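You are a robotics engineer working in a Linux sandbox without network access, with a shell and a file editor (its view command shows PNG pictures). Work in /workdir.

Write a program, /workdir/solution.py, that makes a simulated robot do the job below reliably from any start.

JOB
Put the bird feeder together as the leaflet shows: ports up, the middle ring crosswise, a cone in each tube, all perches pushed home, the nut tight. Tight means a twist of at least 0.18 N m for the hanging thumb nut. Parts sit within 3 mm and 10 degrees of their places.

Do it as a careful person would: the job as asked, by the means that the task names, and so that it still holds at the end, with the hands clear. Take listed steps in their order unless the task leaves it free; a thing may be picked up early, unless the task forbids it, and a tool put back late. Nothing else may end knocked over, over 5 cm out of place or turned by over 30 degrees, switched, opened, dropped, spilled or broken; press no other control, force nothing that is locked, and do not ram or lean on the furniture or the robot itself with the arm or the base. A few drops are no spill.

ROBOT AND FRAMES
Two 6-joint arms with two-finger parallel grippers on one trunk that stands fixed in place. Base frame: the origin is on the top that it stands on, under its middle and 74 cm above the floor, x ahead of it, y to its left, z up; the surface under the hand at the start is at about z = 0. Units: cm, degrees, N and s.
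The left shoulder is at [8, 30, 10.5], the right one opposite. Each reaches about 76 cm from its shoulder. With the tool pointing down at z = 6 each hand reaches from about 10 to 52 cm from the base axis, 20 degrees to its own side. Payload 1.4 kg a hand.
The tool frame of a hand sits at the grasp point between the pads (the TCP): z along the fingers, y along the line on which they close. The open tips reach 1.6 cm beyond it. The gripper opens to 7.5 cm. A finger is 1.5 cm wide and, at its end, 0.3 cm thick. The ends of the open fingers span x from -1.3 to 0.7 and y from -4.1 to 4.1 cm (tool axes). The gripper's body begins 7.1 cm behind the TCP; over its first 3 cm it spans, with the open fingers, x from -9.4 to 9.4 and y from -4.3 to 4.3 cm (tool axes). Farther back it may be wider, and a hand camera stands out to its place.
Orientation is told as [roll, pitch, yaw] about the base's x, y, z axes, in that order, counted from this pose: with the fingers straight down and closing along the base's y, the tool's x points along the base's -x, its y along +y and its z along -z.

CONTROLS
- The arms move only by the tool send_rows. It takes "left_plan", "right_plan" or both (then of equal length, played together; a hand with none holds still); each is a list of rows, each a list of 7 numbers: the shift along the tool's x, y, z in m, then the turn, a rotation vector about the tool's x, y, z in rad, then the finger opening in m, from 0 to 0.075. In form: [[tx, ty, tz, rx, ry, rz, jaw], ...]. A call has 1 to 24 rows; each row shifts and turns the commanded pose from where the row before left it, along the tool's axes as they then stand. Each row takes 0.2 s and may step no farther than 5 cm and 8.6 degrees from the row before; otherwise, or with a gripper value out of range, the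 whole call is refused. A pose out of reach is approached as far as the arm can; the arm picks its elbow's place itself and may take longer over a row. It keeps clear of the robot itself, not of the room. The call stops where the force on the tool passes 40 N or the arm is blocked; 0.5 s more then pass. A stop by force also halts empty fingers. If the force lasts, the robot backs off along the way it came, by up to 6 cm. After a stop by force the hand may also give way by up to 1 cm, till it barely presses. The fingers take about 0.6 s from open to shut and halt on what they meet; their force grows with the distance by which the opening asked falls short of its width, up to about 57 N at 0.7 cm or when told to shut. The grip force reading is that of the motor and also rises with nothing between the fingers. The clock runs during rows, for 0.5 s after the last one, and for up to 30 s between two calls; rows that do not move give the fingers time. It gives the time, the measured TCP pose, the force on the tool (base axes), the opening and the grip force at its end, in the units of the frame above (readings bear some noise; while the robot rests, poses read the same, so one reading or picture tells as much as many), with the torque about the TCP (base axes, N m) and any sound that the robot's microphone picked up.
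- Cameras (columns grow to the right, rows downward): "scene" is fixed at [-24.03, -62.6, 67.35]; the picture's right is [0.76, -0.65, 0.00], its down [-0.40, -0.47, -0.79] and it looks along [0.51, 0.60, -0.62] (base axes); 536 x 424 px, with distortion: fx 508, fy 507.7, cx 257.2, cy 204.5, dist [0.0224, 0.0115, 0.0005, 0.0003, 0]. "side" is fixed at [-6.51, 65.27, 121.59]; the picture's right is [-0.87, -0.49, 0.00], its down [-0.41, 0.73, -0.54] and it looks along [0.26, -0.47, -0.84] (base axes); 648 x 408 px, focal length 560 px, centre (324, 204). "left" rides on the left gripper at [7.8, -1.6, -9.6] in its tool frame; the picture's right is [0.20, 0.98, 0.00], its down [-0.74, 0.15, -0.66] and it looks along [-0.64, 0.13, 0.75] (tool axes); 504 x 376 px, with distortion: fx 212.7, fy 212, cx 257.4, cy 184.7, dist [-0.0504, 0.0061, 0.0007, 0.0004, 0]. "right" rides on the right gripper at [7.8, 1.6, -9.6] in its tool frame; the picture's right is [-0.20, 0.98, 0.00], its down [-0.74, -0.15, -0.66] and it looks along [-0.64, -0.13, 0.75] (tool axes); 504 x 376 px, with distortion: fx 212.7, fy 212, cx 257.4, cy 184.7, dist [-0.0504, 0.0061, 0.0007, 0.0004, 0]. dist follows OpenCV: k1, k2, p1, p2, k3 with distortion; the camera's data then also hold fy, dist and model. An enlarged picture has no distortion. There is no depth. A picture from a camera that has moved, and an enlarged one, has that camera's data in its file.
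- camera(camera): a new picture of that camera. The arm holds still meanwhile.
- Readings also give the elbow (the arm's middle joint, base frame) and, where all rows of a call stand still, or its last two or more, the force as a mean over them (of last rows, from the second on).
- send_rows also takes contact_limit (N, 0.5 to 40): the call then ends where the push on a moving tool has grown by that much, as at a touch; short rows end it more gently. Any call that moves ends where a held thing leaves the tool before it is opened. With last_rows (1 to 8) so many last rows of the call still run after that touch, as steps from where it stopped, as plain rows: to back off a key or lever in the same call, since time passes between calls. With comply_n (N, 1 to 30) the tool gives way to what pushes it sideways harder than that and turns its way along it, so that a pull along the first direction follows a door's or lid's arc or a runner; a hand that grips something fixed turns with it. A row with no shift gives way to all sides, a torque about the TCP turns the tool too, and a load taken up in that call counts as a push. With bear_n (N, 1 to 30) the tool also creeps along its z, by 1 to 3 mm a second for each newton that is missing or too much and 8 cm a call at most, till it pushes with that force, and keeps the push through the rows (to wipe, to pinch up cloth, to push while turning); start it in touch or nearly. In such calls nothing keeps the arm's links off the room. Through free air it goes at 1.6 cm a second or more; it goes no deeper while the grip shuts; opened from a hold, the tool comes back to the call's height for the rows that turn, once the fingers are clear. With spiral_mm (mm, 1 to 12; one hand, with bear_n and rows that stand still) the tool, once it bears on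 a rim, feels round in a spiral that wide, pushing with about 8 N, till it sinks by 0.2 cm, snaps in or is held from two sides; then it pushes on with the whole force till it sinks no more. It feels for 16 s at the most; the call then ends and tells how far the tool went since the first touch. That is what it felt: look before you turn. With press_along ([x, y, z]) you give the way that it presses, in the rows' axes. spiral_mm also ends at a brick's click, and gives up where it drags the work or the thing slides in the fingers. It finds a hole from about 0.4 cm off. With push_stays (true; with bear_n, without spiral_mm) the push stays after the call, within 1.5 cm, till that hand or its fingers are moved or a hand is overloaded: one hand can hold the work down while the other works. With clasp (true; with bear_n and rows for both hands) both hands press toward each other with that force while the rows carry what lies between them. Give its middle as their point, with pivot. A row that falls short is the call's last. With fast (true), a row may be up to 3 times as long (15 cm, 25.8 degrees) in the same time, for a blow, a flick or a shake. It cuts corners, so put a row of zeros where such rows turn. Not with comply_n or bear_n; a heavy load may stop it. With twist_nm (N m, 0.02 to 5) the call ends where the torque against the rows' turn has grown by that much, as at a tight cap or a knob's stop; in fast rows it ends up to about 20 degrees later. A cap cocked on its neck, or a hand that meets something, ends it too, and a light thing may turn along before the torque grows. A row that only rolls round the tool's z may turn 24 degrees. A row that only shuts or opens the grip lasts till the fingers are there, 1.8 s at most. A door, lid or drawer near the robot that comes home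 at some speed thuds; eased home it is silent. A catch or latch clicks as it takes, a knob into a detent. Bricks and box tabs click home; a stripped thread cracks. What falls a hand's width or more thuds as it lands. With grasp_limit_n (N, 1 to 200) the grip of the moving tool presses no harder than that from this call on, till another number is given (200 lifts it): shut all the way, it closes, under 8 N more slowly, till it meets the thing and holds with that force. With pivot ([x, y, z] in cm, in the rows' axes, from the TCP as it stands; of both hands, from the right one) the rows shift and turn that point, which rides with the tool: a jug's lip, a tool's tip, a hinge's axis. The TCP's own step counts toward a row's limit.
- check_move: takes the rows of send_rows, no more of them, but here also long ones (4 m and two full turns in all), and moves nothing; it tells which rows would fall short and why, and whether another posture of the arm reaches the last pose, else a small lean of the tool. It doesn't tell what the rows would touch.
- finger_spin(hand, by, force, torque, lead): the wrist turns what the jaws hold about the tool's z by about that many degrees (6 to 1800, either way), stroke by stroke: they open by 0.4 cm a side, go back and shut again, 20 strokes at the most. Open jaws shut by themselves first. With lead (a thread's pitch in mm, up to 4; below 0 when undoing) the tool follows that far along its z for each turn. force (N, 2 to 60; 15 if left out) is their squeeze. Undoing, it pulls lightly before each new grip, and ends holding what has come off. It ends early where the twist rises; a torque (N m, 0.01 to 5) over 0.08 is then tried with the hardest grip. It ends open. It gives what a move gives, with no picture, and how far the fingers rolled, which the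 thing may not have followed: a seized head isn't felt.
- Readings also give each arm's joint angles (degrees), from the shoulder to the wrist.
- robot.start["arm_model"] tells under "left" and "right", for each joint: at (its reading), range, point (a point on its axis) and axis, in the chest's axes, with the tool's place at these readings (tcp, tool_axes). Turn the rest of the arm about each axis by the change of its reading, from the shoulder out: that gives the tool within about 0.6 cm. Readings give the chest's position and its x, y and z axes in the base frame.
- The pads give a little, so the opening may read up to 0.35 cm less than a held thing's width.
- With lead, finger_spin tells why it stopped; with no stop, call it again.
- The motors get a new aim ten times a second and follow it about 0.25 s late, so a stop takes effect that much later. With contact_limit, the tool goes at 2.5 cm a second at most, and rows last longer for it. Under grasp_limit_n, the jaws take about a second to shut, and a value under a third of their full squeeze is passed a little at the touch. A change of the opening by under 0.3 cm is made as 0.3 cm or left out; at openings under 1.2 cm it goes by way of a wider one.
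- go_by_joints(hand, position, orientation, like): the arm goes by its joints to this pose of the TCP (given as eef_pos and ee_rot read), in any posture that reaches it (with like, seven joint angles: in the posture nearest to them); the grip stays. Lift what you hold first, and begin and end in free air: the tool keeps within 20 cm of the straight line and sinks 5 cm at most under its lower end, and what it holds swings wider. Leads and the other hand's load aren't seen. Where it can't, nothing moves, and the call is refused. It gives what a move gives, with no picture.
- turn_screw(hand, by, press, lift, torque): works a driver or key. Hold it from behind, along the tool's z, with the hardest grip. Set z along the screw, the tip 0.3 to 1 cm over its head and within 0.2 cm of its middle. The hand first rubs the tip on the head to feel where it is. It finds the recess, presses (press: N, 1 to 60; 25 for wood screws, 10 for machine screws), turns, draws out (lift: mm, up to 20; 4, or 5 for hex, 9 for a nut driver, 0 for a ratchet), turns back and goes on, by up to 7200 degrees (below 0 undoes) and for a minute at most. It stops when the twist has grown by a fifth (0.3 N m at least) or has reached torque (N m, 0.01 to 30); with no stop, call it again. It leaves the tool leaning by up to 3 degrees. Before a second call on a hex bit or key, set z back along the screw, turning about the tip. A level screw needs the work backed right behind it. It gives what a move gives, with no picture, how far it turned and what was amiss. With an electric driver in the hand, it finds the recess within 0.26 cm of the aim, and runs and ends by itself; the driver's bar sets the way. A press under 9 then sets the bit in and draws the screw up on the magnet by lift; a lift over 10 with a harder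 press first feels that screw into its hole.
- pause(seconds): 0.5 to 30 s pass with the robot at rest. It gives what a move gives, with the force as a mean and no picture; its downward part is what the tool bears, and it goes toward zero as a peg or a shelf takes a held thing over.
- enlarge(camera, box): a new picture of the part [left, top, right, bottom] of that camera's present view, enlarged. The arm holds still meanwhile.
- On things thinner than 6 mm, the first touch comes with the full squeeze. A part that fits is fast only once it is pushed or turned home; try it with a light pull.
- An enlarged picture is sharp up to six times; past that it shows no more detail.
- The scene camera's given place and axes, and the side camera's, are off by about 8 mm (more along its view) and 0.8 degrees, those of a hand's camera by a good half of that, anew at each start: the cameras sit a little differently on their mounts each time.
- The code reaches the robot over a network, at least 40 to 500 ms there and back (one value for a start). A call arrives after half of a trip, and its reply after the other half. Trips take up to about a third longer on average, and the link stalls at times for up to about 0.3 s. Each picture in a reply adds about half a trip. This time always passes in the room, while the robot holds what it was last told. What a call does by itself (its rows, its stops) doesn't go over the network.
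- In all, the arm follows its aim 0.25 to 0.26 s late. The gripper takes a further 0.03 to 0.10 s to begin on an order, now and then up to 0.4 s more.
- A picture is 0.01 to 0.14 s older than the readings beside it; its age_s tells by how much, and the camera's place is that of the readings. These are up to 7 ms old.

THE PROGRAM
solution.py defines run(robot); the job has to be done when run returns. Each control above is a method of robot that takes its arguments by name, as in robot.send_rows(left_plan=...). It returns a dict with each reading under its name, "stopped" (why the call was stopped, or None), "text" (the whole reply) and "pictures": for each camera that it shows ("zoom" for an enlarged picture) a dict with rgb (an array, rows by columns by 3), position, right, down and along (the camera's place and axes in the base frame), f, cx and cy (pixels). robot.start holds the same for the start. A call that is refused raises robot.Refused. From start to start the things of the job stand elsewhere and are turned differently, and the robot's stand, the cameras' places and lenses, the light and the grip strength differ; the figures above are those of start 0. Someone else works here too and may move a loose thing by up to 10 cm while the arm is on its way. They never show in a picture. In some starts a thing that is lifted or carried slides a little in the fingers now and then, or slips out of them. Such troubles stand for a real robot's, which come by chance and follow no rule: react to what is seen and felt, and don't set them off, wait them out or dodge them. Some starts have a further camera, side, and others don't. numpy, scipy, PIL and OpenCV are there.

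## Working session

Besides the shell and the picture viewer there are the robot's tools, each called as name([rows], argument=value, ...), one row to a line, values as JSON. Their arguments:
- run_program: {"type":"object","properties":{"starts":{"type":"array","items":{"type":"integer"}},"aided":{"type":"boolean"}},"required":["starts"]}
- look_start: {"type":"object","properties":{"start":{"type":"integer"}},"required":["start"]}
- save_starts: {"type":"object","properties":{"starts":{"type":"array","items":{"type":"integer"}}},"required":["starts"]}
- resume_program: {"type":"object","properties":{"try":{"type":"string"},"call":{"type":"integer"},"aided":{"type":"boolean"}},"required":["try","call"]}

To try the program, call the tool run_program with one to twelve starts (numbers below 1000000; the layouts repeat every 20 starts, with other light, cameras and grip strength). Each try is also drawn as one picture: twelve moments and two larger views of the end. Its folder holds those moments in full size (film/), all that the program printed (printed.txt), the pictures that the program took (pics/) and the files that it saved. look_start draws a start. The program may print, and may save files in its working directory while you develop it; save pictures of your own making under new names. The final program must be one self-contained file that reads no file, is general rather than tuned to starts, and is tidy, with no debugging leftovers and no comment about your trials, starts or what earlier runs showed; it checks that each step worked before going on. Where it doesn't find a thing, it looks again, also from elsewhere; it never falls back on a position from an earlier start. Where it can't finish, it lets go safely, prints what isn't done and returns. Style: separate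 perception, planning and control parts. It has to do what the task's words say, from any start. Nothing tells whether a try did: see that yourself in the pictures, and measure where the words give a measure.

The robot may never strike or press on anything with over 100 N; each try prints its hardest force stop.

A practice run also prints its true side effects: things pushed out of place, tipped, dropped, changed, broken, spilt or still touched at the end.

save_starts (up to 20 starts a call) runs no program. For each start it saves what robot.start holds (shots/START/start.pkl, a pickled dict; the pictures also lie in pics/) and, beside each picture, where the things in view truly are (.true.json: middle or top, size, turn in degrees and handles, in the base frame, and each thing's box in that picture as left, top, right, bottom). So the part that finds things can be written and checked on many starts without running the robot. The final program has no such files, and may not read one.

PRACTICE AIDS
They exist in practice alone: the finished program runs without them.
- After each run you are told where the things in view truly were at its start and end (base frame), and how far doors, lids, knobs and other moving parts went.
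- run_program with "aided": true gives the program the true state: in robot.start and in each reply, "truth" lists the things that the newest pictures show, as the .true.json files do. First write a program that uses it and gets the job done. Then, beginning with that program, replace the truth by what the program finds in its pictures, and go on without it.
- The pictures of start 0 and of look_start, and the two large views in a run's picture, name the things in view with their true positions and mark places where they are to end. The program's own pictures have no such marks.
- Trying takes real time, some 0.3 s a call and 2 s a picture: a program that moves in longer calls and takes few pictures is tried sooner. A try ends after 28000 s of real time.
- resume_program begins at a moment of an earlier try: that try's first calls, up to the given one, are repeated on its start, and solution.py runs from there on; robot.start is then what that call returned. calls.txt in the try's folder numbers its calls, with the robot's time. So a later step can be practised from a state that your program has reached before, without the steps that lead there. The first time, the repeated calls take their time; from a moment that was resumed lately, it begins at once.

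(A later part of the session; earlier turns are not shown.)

```bash
cd /workdir; ls; wc src/*.py; ls dev | head -150; ls runs | tail -30; df -h /workdir | tail -1
```

```text
__pycache__
dev
pics
runs
shots
solution.py
src
start0
    18     65    503 src/00_head.py
   170    796   6555 src/10_geometry.py
    93    541   4695 src/15_shapes.py
   271   1830  14292 src/17_parts.py
   215   1350  11126 src/20_camera.py
   147    920   7565 src/30_fit.py
   343   2391  18705 src/40_find.py
   169   1050   8617 src/50_space.py
   308   1980  15031 src/55_plan.py
   282   1441  12480 src/60_arm.py
   330   1731  16312 src/70_work.py
   430   2580  22692 src/80_job.py
  2776  16675 138573 total
at.py
build.sh
cal0.py
devlog.py
e1.py
e10.py
e11.py
e12.py
e13.py
e14.py
e15.py
e2.py
e20.py
e21.py
e3.py
e30.py
e31.py
e32.py
e33.py
e34.py
e35.py
e4.py
e5.py
e6.py
e7.py
e8.py
e9.py
ed.py
ends.json
exp40.py
fitk.py
fits.py
kin.py
lib0.py
lint.py
m.png
m2.png
m_base.py
m_finger.py
m_rest.py
m_ring.py
main.py
measure.py
mk40.py
montage.py
moved.py
mv.py
o1.txt
o2.txt
offline.py
old.py
pd.py
pd2.py
perches.pkl
pics.py
reach.py
res.sh
scene_a.png
scene_b.png
sfm.py
show_truth.py
slips.py
src_c10
src_c5
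src_c6
src_c8
src_c9
src_v1
state.py
t1.py
t10.py
t11.py
t12.py
t13.py
t14.py
t15.py
t16.py
t17.py
t18.py
t19.py
t2.py
t20.py
t21.py
t22.py
t23.py
t24.py
t25.py
t26.py
t27.py
t28.py
t29.py
t3.py
t30.py
t31.py
t32.py
t33.py
t34.py
t35.py
t36.py
t37.py
t38.py
t4.py
t40.py
t41.py
t42.py
t43.py
t44.py
t45.py
t46.py
t47.py
t48.py
t49.py
t5.py
t50.py
t51.py
t6.py
t60.py
t61.py
t62.py
t63.py
t64.py
t65.py
t7.py
t70.py
t71.py
t72.py
t73.py
t74.py
t75.py
t76.py
t77.py
t78.py
t8.py
t80.py
t81.py
t82.py
t83.py
t84.py
t85.py
t86.py
t87.py
t88.py
t89.py
t9.py
t90.py
t91.py
t92.py
t93.py
t94.py
t95.py
027_start90
027_start91
028_start84
028_start88
029_start101
029_start102
029_start103
029_start105
029_start92
029_start93
029_start94
029_start95
029_start96
029_start97
029_start98
029_start99
030_start106
030_start107
030_start109
030_start110
030_start111
030_start113
030_start115
030_start116
030_start118
030_start120
030_start121
030_start122
031_start115
032_start115
/dev/vda        252G   24G   58G  30% /
```

```bash
cd /workdir; cat src/00_head.py src/10_geometry.py src/15_shapes.py src/17_parts.py
```

```text
"""Assembles the bird feeder with two arms. Lengths are in cm, poses are 4 x 4 matrices."""
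import copy
import itertools
from collections import Counter
from contextlib import contextmanager, suppress
from dataclasses import dataclass, field, replace
from functools import cached_property

import cv2
import numpy as np
from scipy.spatial import cKDTree
from scipy.spatial.distance import cdist
from scipy.spatial.transform import Rotation


class Trouble(Exception):
    """A step didn't work out."""


# ======================================================================================
# Geometry and kinematics
# ======================================================================================

X, Y, Z = np.eye(3)
FINGERS_DOWN = np.diag([-1.0, 1.0, -1.0, 1.0])
JOINTS = [0, 1, 3, 4, 5, 6]         # the six real joints among the seven readings
UPRIGHT_ARM = np.radians([0, 0, 90, 90, 90, 0])
HAND_WEIGHT_AT = (-4, 0, -14)
SAG_PER_CM = np.array([0, 0.01, 0.017, 0.03, 0.075, 0])
COMPLIANCE = 0.01 / np.array([350, 380, 380, 20, 20, 20])       # radians for each N cm
norm = np.linalg.norm


def unit(v):
    return v / np.maximum(norm(v, axis=-1, keepdims=True), 1e-12)


def rotation(vector):
    return cv2.Rodrigues(np.asarray(vector, float))[0]


def rotation_vector(matrix):
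    return Rotation.from_matrix(matrix).as_rotvec()


def make_pose(matrix=np.eye(3), position=(0, 0, 0)):
    pose = np.eye(4)
    pose[:3, :3], pose[:3, 3] = matrix, position
    return pose


def shift(vector):
    return make_pose(position=vector)


def turn(axis, degrees):
    return make_pose(rotation(np.radians(degrees) * axis))


def inverse(pose):
    return make_pose(pose[:3, :3].T, -pose[:3, :3].T @ pose[:3, 3])


def transform(pose, points):
    return np.asarray(points) @ pose[:3, :3].T + pose[:3, 3]


def nudged(pose, step):
    """The pose shifted by step[:3] and turned about its own origin by step[3:] (outer axes)."""
    return make_pose(rotation(step[3:]) @ pose[:3, :3], pose[:3, 3] + step[:3])


def difference(goal, pose):
    """The step that nudges pose to goal."""
    return np.r_[goal[:3, 3] - pose[:3, 3], rotation_vector(goal[:3, :3] @ pose[:3, :3].T)]


def orthonormal(columns):
    u, _, v = np.linalg.svd(np.transpose(columns))
    return u @ v


def heading(vector):
    return np.degrees(np.arctan2(vector[1], vector[0]))


def direction(degrees):
    return turn(Z, degrees)[:3, 0]


def wrapped(degrees, period=360):
    return (degrees + period / 2) % period - period / 2


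def angle_between(a, b):
    return np.degrees(np.arccos(np.clip(unit(a) @ unit(b), -1, 1)))


def hand_pose(position, azimuth, tilt):
    """A tool that closes level and leans from straight down toward the azimuth."""
    return shift(position) @ turn(Z, azimuth) @ turn(Y, -tilt) @ FINGERS_DOWN


class Chain:
    """Kinematics of one arm, kept for its upper arm upright and its fingers straight down."""

    def __init__(self, model, chest):
        self.zero = np.radians(model["at"])[JOINTS]
        self.low, self.high = np.radians(model["range"])[JOINTS].T
        self.points = np.array(model["point"])[JOINTS] + chest
        self.axes = unit(np.array(model["axis"])[JOINTS])
        self.tool = make_pose(orthonormal(model["tool_axes"]), np.array(model["tcp"]) + chest)
        self.tool, self.points, self.axes = self.links(UPRIGHT_ARM)
        self.zero = UPRIGHT_ARM

    def move(self, change):
        """Stands the whole arm elsewhere."""
        self.points, self.tool = transform(change, self.points), change @ self.tool
        self.axes = self.axes @ change[:3, :3].T

    def links(self, q):
        """The tool's pose, a point on each joint's axis, and those axes."""
        matrix, origin = np.eye(3), np.zeros(3)
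        points, axes = np.empty((2, 6, 3))
        for i, angle in enumerate(q - self.zero):
            points[i], axes[i] = matrix @ self.points[i] + origin, matrix @ self.axes[i]
            matrix = matrix @ rotation(self.axes[i] * angle)
            origin = points[i] - matrix @ self.points[i]
        return make_pose(matrix, origin) @ self.tool, points, axes

    def forward(self, q):
        return self.links(q)[0]

    def jacobian(self, q, rider=np.eye(4)):
        """The pose of a frame that rides on the tool, and how each joint nudges it."""
        pose, points, axes = self.links(q)
        pose = pose @ rider
        return pose, np.vstack([np.cross(axes, pose[:3, 3] - points).T, axes.T])

    def sag(self, q):
        """How far the hand's weight bends each joint beyond its motor."""
        levers = -self.jacobian(q, shift(HAND_WEIGHT_AT))[1][2]
        return np.radians(SAG_PER_CM * levers)

    def strain(self, q, force, rider):
        """How far each joint's command has to lead for the tool to exert that force at the rider."""
        return COMPLIANCE * (force @ self.jacobian(q, rider)[1][:3])

    def solve(self, goal, seed):
        """Joint angles near the seed that give the pose, limits aside; None if there are none."""
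        q, scale = np.array(seed, float), np.array([0.05, 0.05, 0.05, 1, 1, 1])
        for _ in range(25):
            pose, jacobian = self.jacobian(q)
            error, jacobian = difference(goal, pose) * scale, jacobian * scale[:, None]
            if norm(error) < 2e-5:
                return q
            step = np.linalg.solve(jacobian.T @ jacobian + 1e-4 * np.eye(6), jacobian.T @ error)
            q += step * min(1, 0.6 / np.abs(step).max())
        return None

    def margin(self, q):
        """Degrees left to the nearest joint limit."""
        return np.degrees(min((q - self.low).min(), (self.high - q).min()))

    def ease(self, q):
        """The same, where a tightly folded elbow counts as a limit too."""
        return min(self.margin(q), np.degrees(q[2]) - 22)

    def reach(self, goal, margin=2):
        """Elbow-up joint angles for the pose, or None if it is out of reach."""
        foot, shoulder, elbow, wrist, cross, _ = self.points
        drop = wrist[2] - cross[2]
        centre = transform(goal @ inverse(self.tool), wrist - drop * Z) - foot
        swing = turn(Z, heading(centre))[:3, :3]
        bend = swing.T @ goal[:3, :3] @ self.tool[:3, :3].T
        pitch = np.arctan2(bend[0, 2], bend[2, 2])
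        roll, spin = np.arcsin(np.clip(-bend[1, 2], -1, 1)), np.arctan2(bend[1, 0], bend[1, 1])
        span = centre @ swing + drop * rotation(pitch * Y)[:, 2] + foot - shoulder
        span, upper, fore = (complex(v[2], v[0]) for v in (span, elbow - shoulder, wrist - elbow))
        cosine = (abs(span) ** 2 + abs(upper) ** 2 - abs(fore) ** 2) / (2 * abs(span * upper))
        if abs(cosine) > 0.99:
            return None
        lean = np.angle(span / upper) - np.arccos(cosine)
        slope = np.angle((span - upper * np.exp(1j * lean)) / fore)
        angles = [np.radians(heading(centre)), lean, slope - lean, pitch - slope, roll, spin]
        q = self.zero + np.sum(self.axes * [Z, Y, Y, Y, X, Z], 1) * angles
        return self.solve(goal, q) if self.margin(q) >= margin else None


# ======================================================================================
# Shapes
# ======================================================================================

def loft(loops):
    """Triangles that join loops of points: anticlockwise ones, from the bottom up, face outward."""
    lower, upper = np.array(loops[:-1], float), np.array(loops[1:], float)
    a, b, c, d = lower, np.roll(lower, -1, 1), np.roll(upper, -1, 1), upper
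    return np.concatenate([np.stack([a, b, c], 2), np.stack([a, c, d], 2)]).reshape(-1, 3, 3)


def lathe(profile, sides=32):
    """A line of (radius, height), with the material on its left, swept round the z axis."""
    circle = np.exp(2j * np.pi * np.arange(sides) / sides) * (1 + 2 / sides ** 2)
    return loft([[(r * point.real, r * point.imag, z) for point in circle] for r, z in profile])


def blocks(levels):
    """Joins rectangles, each given as (least x, most x, least y, most y, height)."""
    return loft([[(x0, y0, z), (x1, y0, z), (x1, y1, z), (x0, y1, z)]
                 for x0, x1, y0, y1, z in levels])


def square_bar(profile):
    return blocks([(-half, half, -half, half, z) for half, z in profile])


class Shape:
    """A surface of triangles, with marks: the points at which edges are sought, in that order."""

    def __init__(self, *pieces, spacing=0.25):
        faces = np.concatenate(pieces)
        normals = np.cross(faces[:, 1] - faces[:, 0], faces[:, 2] - faces[:, 0])
        areas = norm(normals, axis=1) / 2
        self.faces, self.normals = faces[areas > 1e-9], unit(normals[areas > 1e-9])
        self.areas = areas[areas > 1e-9]
        sides = {}
        for face, normal in zip(self.faces.round(6).tolist(), self.normals):
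            for a, b in itertools.combinations(map(tuple, face), 2):
                sides.setdefault((b, a) if (b, a) in sides else (a, b), []).append(normal)
        marks = []
        for ends, beside in sides.items():
            a, b = np.array(ends)
            first, second = beside[0], beside[-1] if len(beside) > 1 else np.zeros(3)
            if first @ second < 0.9999:
                count = int(norm(b - a) / spacing) + 1
                marks += [(a + (b - a) * (k + 0.5) / count, unit(b - a), first, second)
                          for k in range(count)]
        marks = np.random.default_rng(0).permutation(marks)
        self.marks, self.tangents, self.beside = marks[:, 0], marks[:, 1], marks[:, 2:]

    def joined(self, other, pose=np.eye(4)):
        """This shape together with another that stands in that pose."""
        whole, turned = copy.copy(self), make_pose(pose[:3, :3])
        for name, change in (("faces", pose), ("marks", pose), ("normals", turned), ("tangents", turned),
                             ("beside", turned)):
            setattr(whole, name, np.r_[getattr(self, name), transform(change, getattr(other, name))])
        whole.areas = np.r_[self.areas, other.areas]
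        return whole.only(np.random.default_rng(0).permutation(len(whole.marks)))

    def only(self, chosen):
        """The same shape, with edges to be sought at the chosen marks alone."""
        some = copy.copy(self)
        some.marks, some.tangents, some.beside = self.marks[chosen], self.tangents[chosen], self.beside[chosen]
        return some

    def focused(self, height, spread):
        """The same shape, with edges to be sought mostly near that height."""
        luck = spread * np.random.default_rng(0).gumbel(size=len(self.marks))
        return self.only(np.argsort(np.abs(self.marks[:, 2] - height) - luck))

    def outline(self, eye):
        """Indices of the marks that are creases or contours when seen from there."""
        first, second = np.einsum("nkd,nd->kn", self.beside, eye - self.marks) > 0
        creased = np.sum(self.beside[:, 0] * self.beside[:, 1], 1) < 0.6
        return np.flatnonzero((first != second) | (creased & first))

    def hides(self, points, eye):
        """Which of the points it hides from the eye."""
        corners = self.faces - eye
        corners = corners[np.sum(corners[:, 0] * self.normals, 1) < -1e-4]
        rays = points - eye
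        rays = (rays - 0.06 * unit(rays)).T.astype(np.float32)
        shares = np.linalg.inv(corners).transpose(2, 0, 1).astype(np.float32) @ rays
        return np.any((shares.min(0) >= 0) & (shares.sum(0) > 1), axis=0)

    def sample(self, count):
        """Points spread over the surface."""
        chance = np.random.default_rng(0)
        chosen = np.searchsorted(np.cumsum(self.areas), (np.arange(count) + 0.5) / count * self.areas.sum())
        return np.einsum("nk,nkd->nd", chance.dirichlet(np.ones(3), count), self.faces[chosen])


# ======================================================================================
# The parts of the kit and the hand
# ======================================================================================

SOCKET_HEIGHT, SOCKET_MOUTH, SOCKET_DEPTH = 0.93, 4.3, 1.45
PERCH_LENGTH = 6.4
PERCH_HOME = SOCKET_DEPTH - 0.17        # a perch that is seen this deep is home
PERCH_PUSH = 25                         # N
ROD_TOP, ROD_SHOULDER, BOSS_TOP, DISH_RADIUS = 24.7, 20.93, 2.0, 7.08
NUT_START, NUT_SEAT = 23.85, 23.2      # where the thread takes the nut, and where it ends up
RECESS = 0.6                            # how deep a tube sits in a ring
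TRAY_FLOOR, TRAY_RIM = 0.4, 1.0
TRAY_SIDES = np.array([26.6, 31.6])     # between the middles of its rims
OPEN = 7.5


@dataclass(eq=False)
class Kind:
    """A sort of part. Its frame has z along its axis and the origin in the middle of its foot."""
    name: str
    shape: Shape
    colour: tuple                       # least and most (hue, saturation, value)
    proof: float                        # the share of its edges that has to show for it to be there
    width: float = 0.0                  # where the fingers take it
    grip: float = 0.0                   # height of the finger tips over its foot
    bite: float = 0.0                   # how far they reach past its axis
    squeeze: float = 25                 # N
    tilts: tuple = (57.5,)              # of the hand that brings it down the rod
    bore: float = 0.0                   # height over its foot at which its hole begins
    press: float = 1.5                  # N with which it is set on its seat
    rise: float = 0.2                   # how high over its seat it may stand when it is let go
    period: int = 1                     # turned by so many degrees about its axis, it looks the same
    rests: tuple = (np.eye(4),)         # the ways in which it may lie on a level, the usual one first

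    @property
    def height(self):
        return self.shape.faces[..., 2].max()

    @property
    def radius(self):
        return self.shape.faces[..., 1].max()

    @property
    def middle(self):
        return self.height / 2 * Z

    @property
    def span(self):
        return max(self.radius, self.height / 2)

    @cached_property
    def points(self):
        return np.r_[self.shape.sample(int(2 * self.shape.areas.sum())), self.shape.marks[::12]]

    def joined(self, other, pose, **changes):
        """What it becomes with another part fitted in that pose."""
        return replace(self, shape=self.shape.joined(other.shape, pose), **changes)


def ring_shape():
    ring = Shape(lathe([(2.64, 0), (2.85, 0), (2.85, 3), (2.64, 3), (2.64, 2.4), (2.2, 2.4),
                        (2.2, 0.6), (2.64, 0.6), (2.64, 0)]),
                 square_bar([(0.44, 0.6), (0.79, 0.6), (0.79, 2.4), (0.44, 2.4), (0.44, 0.6)]))
    side = Shape(square_bar([(0.67, 2.7), (0.67, 4.27), (0, 4.27)]) - SOCKET_HEIGHT * X, spacing=0.06)
    side = side.joined(Shape(lathe([(0.42, 4.28), (0, 4.28)], 20) - SOCKET_HEIGHT * X,
                             lathe([(1, 2.92), (0, 2.92)], 20) * [0.47, 0.77, 1] - 2.27 * X))
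    return ring.joined(side, turn(Y, 90)).joined(side, turn(Z, 180) @ turn(Y, 90))


def socket_pose(side, depth):
    """A perch that is so deep in a ring's socket (side 0 or 180), in the ring's frame."""
    return turn(Z, side) @ shift((SOCKET_MOUTH - depth, 0, SOCKET_HEIGHT)) @ turn(Y, 90)


def on_side(length, height, lean=90):
    """The pose of a part that lies on its side with its middle so high over the origin."""
    return shift(height * Z) @ turn(Y, lean) @ shift(-length / 2 * Z)


GREEN = (115, 0.26, 0.05), (179, 1, 0.62)
BASE = Kind("base", Shape(
    lathe([(0, 0), (6.5, 0), (DISH_RADIUS, 1.6), (6.77, 1.6), (6.27, 0.4), (2.84, 0.4),
           (2.84, BOSS_TOP), (2.5, BOSS_TOP), (2.5, 2.47), (0, 2.47)], 40),
    square_bar([(0.38, 2.47), (0.38, ROD_SHOULDER), (0.2, 21.72)]), spacing=0.2).joined(Shape(
        lathe([(0.29, 21.3), (0.29, 24.56), (0.18, ROD_TOP), (0, ROD_TOP)], 16), spacing=0.07)),
    GREEN, 0.3, period=90)
PERCH = Kind("perch", Shape(lathe([(0, 0), (0.29, 0), (0.4, 0.11), (0.4, PERCH_LENGTH - 0.11),
                                   (0.29, PERCH_LENGTH), (0, PERCH_LENGTH)], 16)),
             ((20, 0.1, 0.48), (70, 0.6, 1)), 0.58, width=0.8, squeeze=200,
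             rests=(on_side(PERCH_LENGTH, 1.6), on_side(PERCH_LENGTH, 0.4)))
PERCH_END = Shape(lathe([(0.4, PERCH_LENGTH - 0.4), (0.4, PERCH_LENGTH - 0.11), (0.29, PERCH_LENGTH),
                         (0, PERCH_LENGTH)], 16), spacing=0.04)
PERCH_FLANKS = PERCH.shape.only(np.abs(PERCH.shape.marks[:, 2] - PERCH_LENGTH + 0.8) < 0.65)
PERCH_STUB = PERCH.shape.only(PERCH.shape.marks[:, 2] > SOCKET_DEPTH + 0.2)
RING = Kind("ring", ring_shape(), ((80, 0.2, 0.05), GREEN[1]), 0.33, width=5.7, grip=1.95,
            bore=RECESS, press=12, period=180)
HALF_RING = RING.joined(PERCH, socket_pose(180, SOCKET_DEPTH), period=360)
FULL_RING = HALF_RING.joined(PERCH, socket_pose(0, SOCKET_DEPTH), period=180)
RINGS = (RING, HALF_RING, FULL_RING)    # with no perch, with one, with both
CONE = Kind("cone", Shape(lathe([(0.61, 0), (1.5, 0), (1.5, 0.22), (0.94, 1.1), (0.94, 2.6),
                                 (0.61, 2.6), (0.61, 0)])),
            ((42, 0.44, 0.45), (68, 1, 1)), 0.45, width=1.9, grip=1.85, squeeze=20,
            rests=(np.eye(4), on_side(2.6, 1.22, 103)))
TUBE = Kind("tube", Shape(lathe([(2.22, 0), (2.49, 0), (2.49, 3.8), (2.22, 3.8), (2.22, 0)])),
            ((0, 0, 0), (360, 1, 1)), 0.29, width=5.0, grip=2.5, squeeze=15, tilts=(60,), rise=0.47,
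            rests=(np.eye(4), on_side(3.8, 2.5)))
ROOF = Kind("roof", Shape(lathe([(0.6, RECESS), (2.64, RECESS), (2.64, 0), (6.26, 0), (6.26, 0.2), (1.2, 2),
                                 (1.2, 3.6), (0.6, 3.6), (0.6, RECESS)], 40), spacing=0.3),
            ((3, 0.38, 0.2), (27, 1, 1)), 0.45, width=2.4, grip=2.3, squeeze=30, tilts=(40, 47, 54),
            bore=RECESS, press=14, rise=0.47)
WASHER = Kind("washer", Shape(lathe([(0.35, 0), (1.08, 0), (1.1, 0.02), (1.1, 0.78), (1.08, 0.8), (0.35, 0.8),
                                     (0.35, 0)], 24), spacing=0.1),
              ((0, 0, 0), (360, 0.4, 0.33)), 0.45, width=2.15, grip=0.15, squeeze=12, tilts=(38, 45), rise=0.6)
NUT = Kind("nut", Shape(lathe([(0.33, 0), (0.72, 0), (0.72, 0.4), (1.3, 0.4), (1.3, 1.6),
                               (0.33, 1.6), (0.33, 0)]), spacing=0.15),
           ((35, 0.41, 0.15), (85, 1, 1)), 0.35, width=2.7, grip=0.35, bite=0.45, tilts=(45, 60, 70, 80),
           rise=0.4, rests=(np.eye(4), on_side(1.6, 1.31)))
LOOP = Shape(loft([[((0.88 + 0.13 * np.cos(b)) * np.cos(a), 0.13 * np.sin(b), 2.17 + (1.08 + 0.13 * np.cos(b)) * np.sin(a))
                    for b in np.radians(range(0, 360, 36))] for a in np.radians(range(-20, 201, 20))]))

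# All loose parts, the plainest to see first.
KIT = [ROOF] + 3 * [RING] + 3 * [CONE] + 6 * [PERCH] + [NUT, WASHER] + 3 * [TUBE]

# The leaflet: what goes on the rod, the height of its foot there, and how it is turned.
LEAFLET = [step for tier in range(3) for step in ((FULL_RING, 2.0 + 5.6 * tier, 90 * tier),
                                                  (CONE, 4.4 + 5.6 * tier, 0),
                                                  (TUBE, 4.4 + 5.6 * tier, 0))]
LEAFLET += [(ROOF, 18.8, 0), (WASHER, 22.4, 0), (NUT, NUT_START, 0)]


def pieces_of(kind):
    """The parts of the kit that such a thing is made of."""
    return [RING] + RINGS.index(kind) * [PERCH] if kind in RINGS else [kind]


@dataclass(eq=False)
class Part:
    kind: Kind
    pose: np.ndarray                    # in the room, or in the hand that carries it
    carrier: object = None
    origin: np.ndarray = None           # where it was last picked up,
    taken_by: np.ndarray = None         # and where the hand was then

    @property
    def place(self):
        return self.pose if self.carrier is None else self.carrier.place @ self.pose

    @place.setter
    def place(self, place):
        self.pose = place if self.carrier is None else inverse(self.carrier.place) @ place

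    @property
    def middle(self):
        return transform(self.place, self.kind.middle)

    @property
    def points(self):
        return transform(self.place, self.kind.points)

    @property
    def rest(self):
        """The way in which it lay when it was picked up."""
        return min(self.kind.rests, key=lambda rest: abs(rest[2, 2] - self.origin[2, 2]))

    def reset_in_hand(self):
        """Takes it to sit as it was grasped, midway between the fingers."""
        pose = inverse(self.taken_by) @ self.origin
        self.pose = shift(-transform(pose, self.kind.middle)[1] * Y) @ pose

    def surroundings(self, margin):
        """Points that lie about so far round its body."""
        points = self.kind.points - self.kind.middle
        points = points[norm(points[:, :2], axis=1) < self.kind.radius + 2]
        return transform(self.place, self.kind.middle + points + margin * unit(points))


class Scene:
    """What is known of the room."""

    def __init__(self, arms, base):
        self.arms, self.base = arms, base
        self.parts = [base]
        self.mounted = []               # the parts on the rod, with their seats in the base's frame
        self.unchecked = None           # one more, that has been left there and not been looked at yet
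        self.rise = 0.0                 # how high the top tube stands over its seat, with all that is on it
        self.forks = []                 # the poses of the pairs of forks in which perches lie or lay
        self.trays = []                 # the corners of each, anticlockwise
        self.leaflet = None             # points on its board, once that is found
        self.fixtures = None            # points on all that stands about and is no part

    @property
    def lost(self):
        """How many parts of each kind there are whose places aren't known."""
        return Counter(KIT) - Counter(piece for part in self.mounted + self.parts for piece in pieces_of(part.kind))

    def lose(self, part):
        self.parts = [other for other in self.parts if other is not part]

    def pile(self, kind, seat, rise):
        """Notes a part on the rod, which is seen so high over its seat. The base's shape takes it in."""
        self.mounted, self.unchecked, stack = self.mounted + [Part(kind, seat)], None, BASE
        self.rise = self.rise if kind is NUT else np.clip(rise, 0, 0.33)
        top_ring = max(part.pose[2, 3] for part in self.mounted if part.kind is FULL_RING)
        for part in self.mounted:
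            raised = part.kind in (TUBE, ROOF, WASHER) and part.pose[2, 3] > top_ring
            stack = stack.joined(part.kind, shift(raised * self.rise * Z) @ part.pose, period=180)
        self.base.kind = stack

    def held_by(self, arm):
        return next((part for part in self.parts if part.carrier is arm), None)

    def inside_trays(self, points):
        """How far each point is inside a tray's outline."""
        depth = np.full(len(points), -99.0)
        for corners in self.trays:
            inward = unit(np.roll(corners, -1, 0) - corners)[:, ::-1] * [-1, 1]
            depth = np.maximum(depth, (points[:, :2] @ inward.T - np.sum(corners * inward, 1)).min(1))
        return depth

    def level(self, points):
        return TRAY_FLOOR * (self.inside_trays(points) > 0)

    def rested(self, kind, pose):
        """The nearest pose in which such a part lies still."""
        middle, nudges = transform(pose, kind.middle), lattice(X, Y, 0.8, 0.1)
        on_rim = np.abs(self.inside_trays(middle + nudges)) < kind.radius + 0.2
        middle += nudges[np.argmin(norm(nudges, axis=1) + on_rim)]
        spot, options = middle * (1, 1, 0) + self.level(middle[None]) * Z, []
        for rest in kind.rests:
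            along = 0 if abs(rest[2, 2]) > 0.99 else 2
            options.append(shift(spot) @ turn(Z, heading(pose[:3, along]) - heading(rest[:3, along])) @ rest)
        return min(options, key=lambda option: norm(option[:3, 2:] - pose[:3, 2:]))

    def note_fixtures(self):
        """Gathers points on the leaflet, on the trays' rims and on the perches' forks."""
        rims = [np.linspace((*a, TRAY_RIM - 0.1), (*b, TRAY_RIM - 0.1), 130)
                for corners in self.trays for a, b in zip(corners, np.roll(corners, 1, 0))]
        filled = [shift(part.middle) @ turn(Z, heading(part.place[:3, 2]))
                  for part in self.parts if part.kind is PERCH and part.middle[2] > 1.5]
        self.forks = filled + [old for old in self.forks if all(norm((old - new)[:3, 3]) > 2 for new in filled)]
        prongs = list(itertools.product((-2.6, -2.2, 2.2, 2.6), (-0.65, 0.65), (-0.9, -0.1)))
        self.fixtures = np.concatenate([self.leaflet] + rims + [transform(pose, prongs) for pose in self.forks])

    def vacant(self, point, room):
        """Whether the point is that far from all known parts, and neither on a tray's rim nor under the leaflet."""
        for part in self.parts:
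            x, y, z = transform(inverse(part.place), point) - part.kind.middle
            outside = max(np.hypot(x, y) - part.kind.radius, abs(z) - part.kind.height / 2)
            if min(outside, norm(part.points - point, axis=1).min() - 0.5) < room:
                return False
        return (abs(self.inside_trays(point[None])[0]) > 0.4
                and norm((self.leaflet - point)[:, :2], axis=1).min() > room + 1.5)


FINGER = blocks([(-9.5, 0.6, 0.53, 2.39, -6.15), (-9.5, 0.6, 0.45, 2.39, -5.0),
                 (-5.25, 0.6, 0.33, 1.66, -3.15), (-3.15, 0.58, 0.18, 0.8, -1.0),
                 (-0.68, 0.56, 0.0, 0.34, 1.58)])
FINGERS = {1: Shape(FINGER, spacing=0.15), -1: Shape(FINGER[:, ::-1] * [1, -1, 1], spacing=0.15)}
FINGER_TIPS = 1.3 * Z
FINGER_GREY = 64
PALM_EDGE = np.array([-9.4, 0, -6.2])
PALM = Shape(blocks([(-4.4, -4.4, 0, 0, -20), (-7.3, -1.5, -2.9, 2.9, -20), (-9.4, 0.7, -4.3, 4.3, -9),
                     (-9.4, 0.7, -4.3, 4.3, -6.2), (-4.4, -4.4, 0, 0, -6.2)]))


def hand_shapes(tool, opening):
    """The (shape, pose) that make up a hand."""
    return [(finger, tool @ shift(side * opening / 2 * Y)) for side, finger in FINGERS.items()] + [
        (PALM, tool)]
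```

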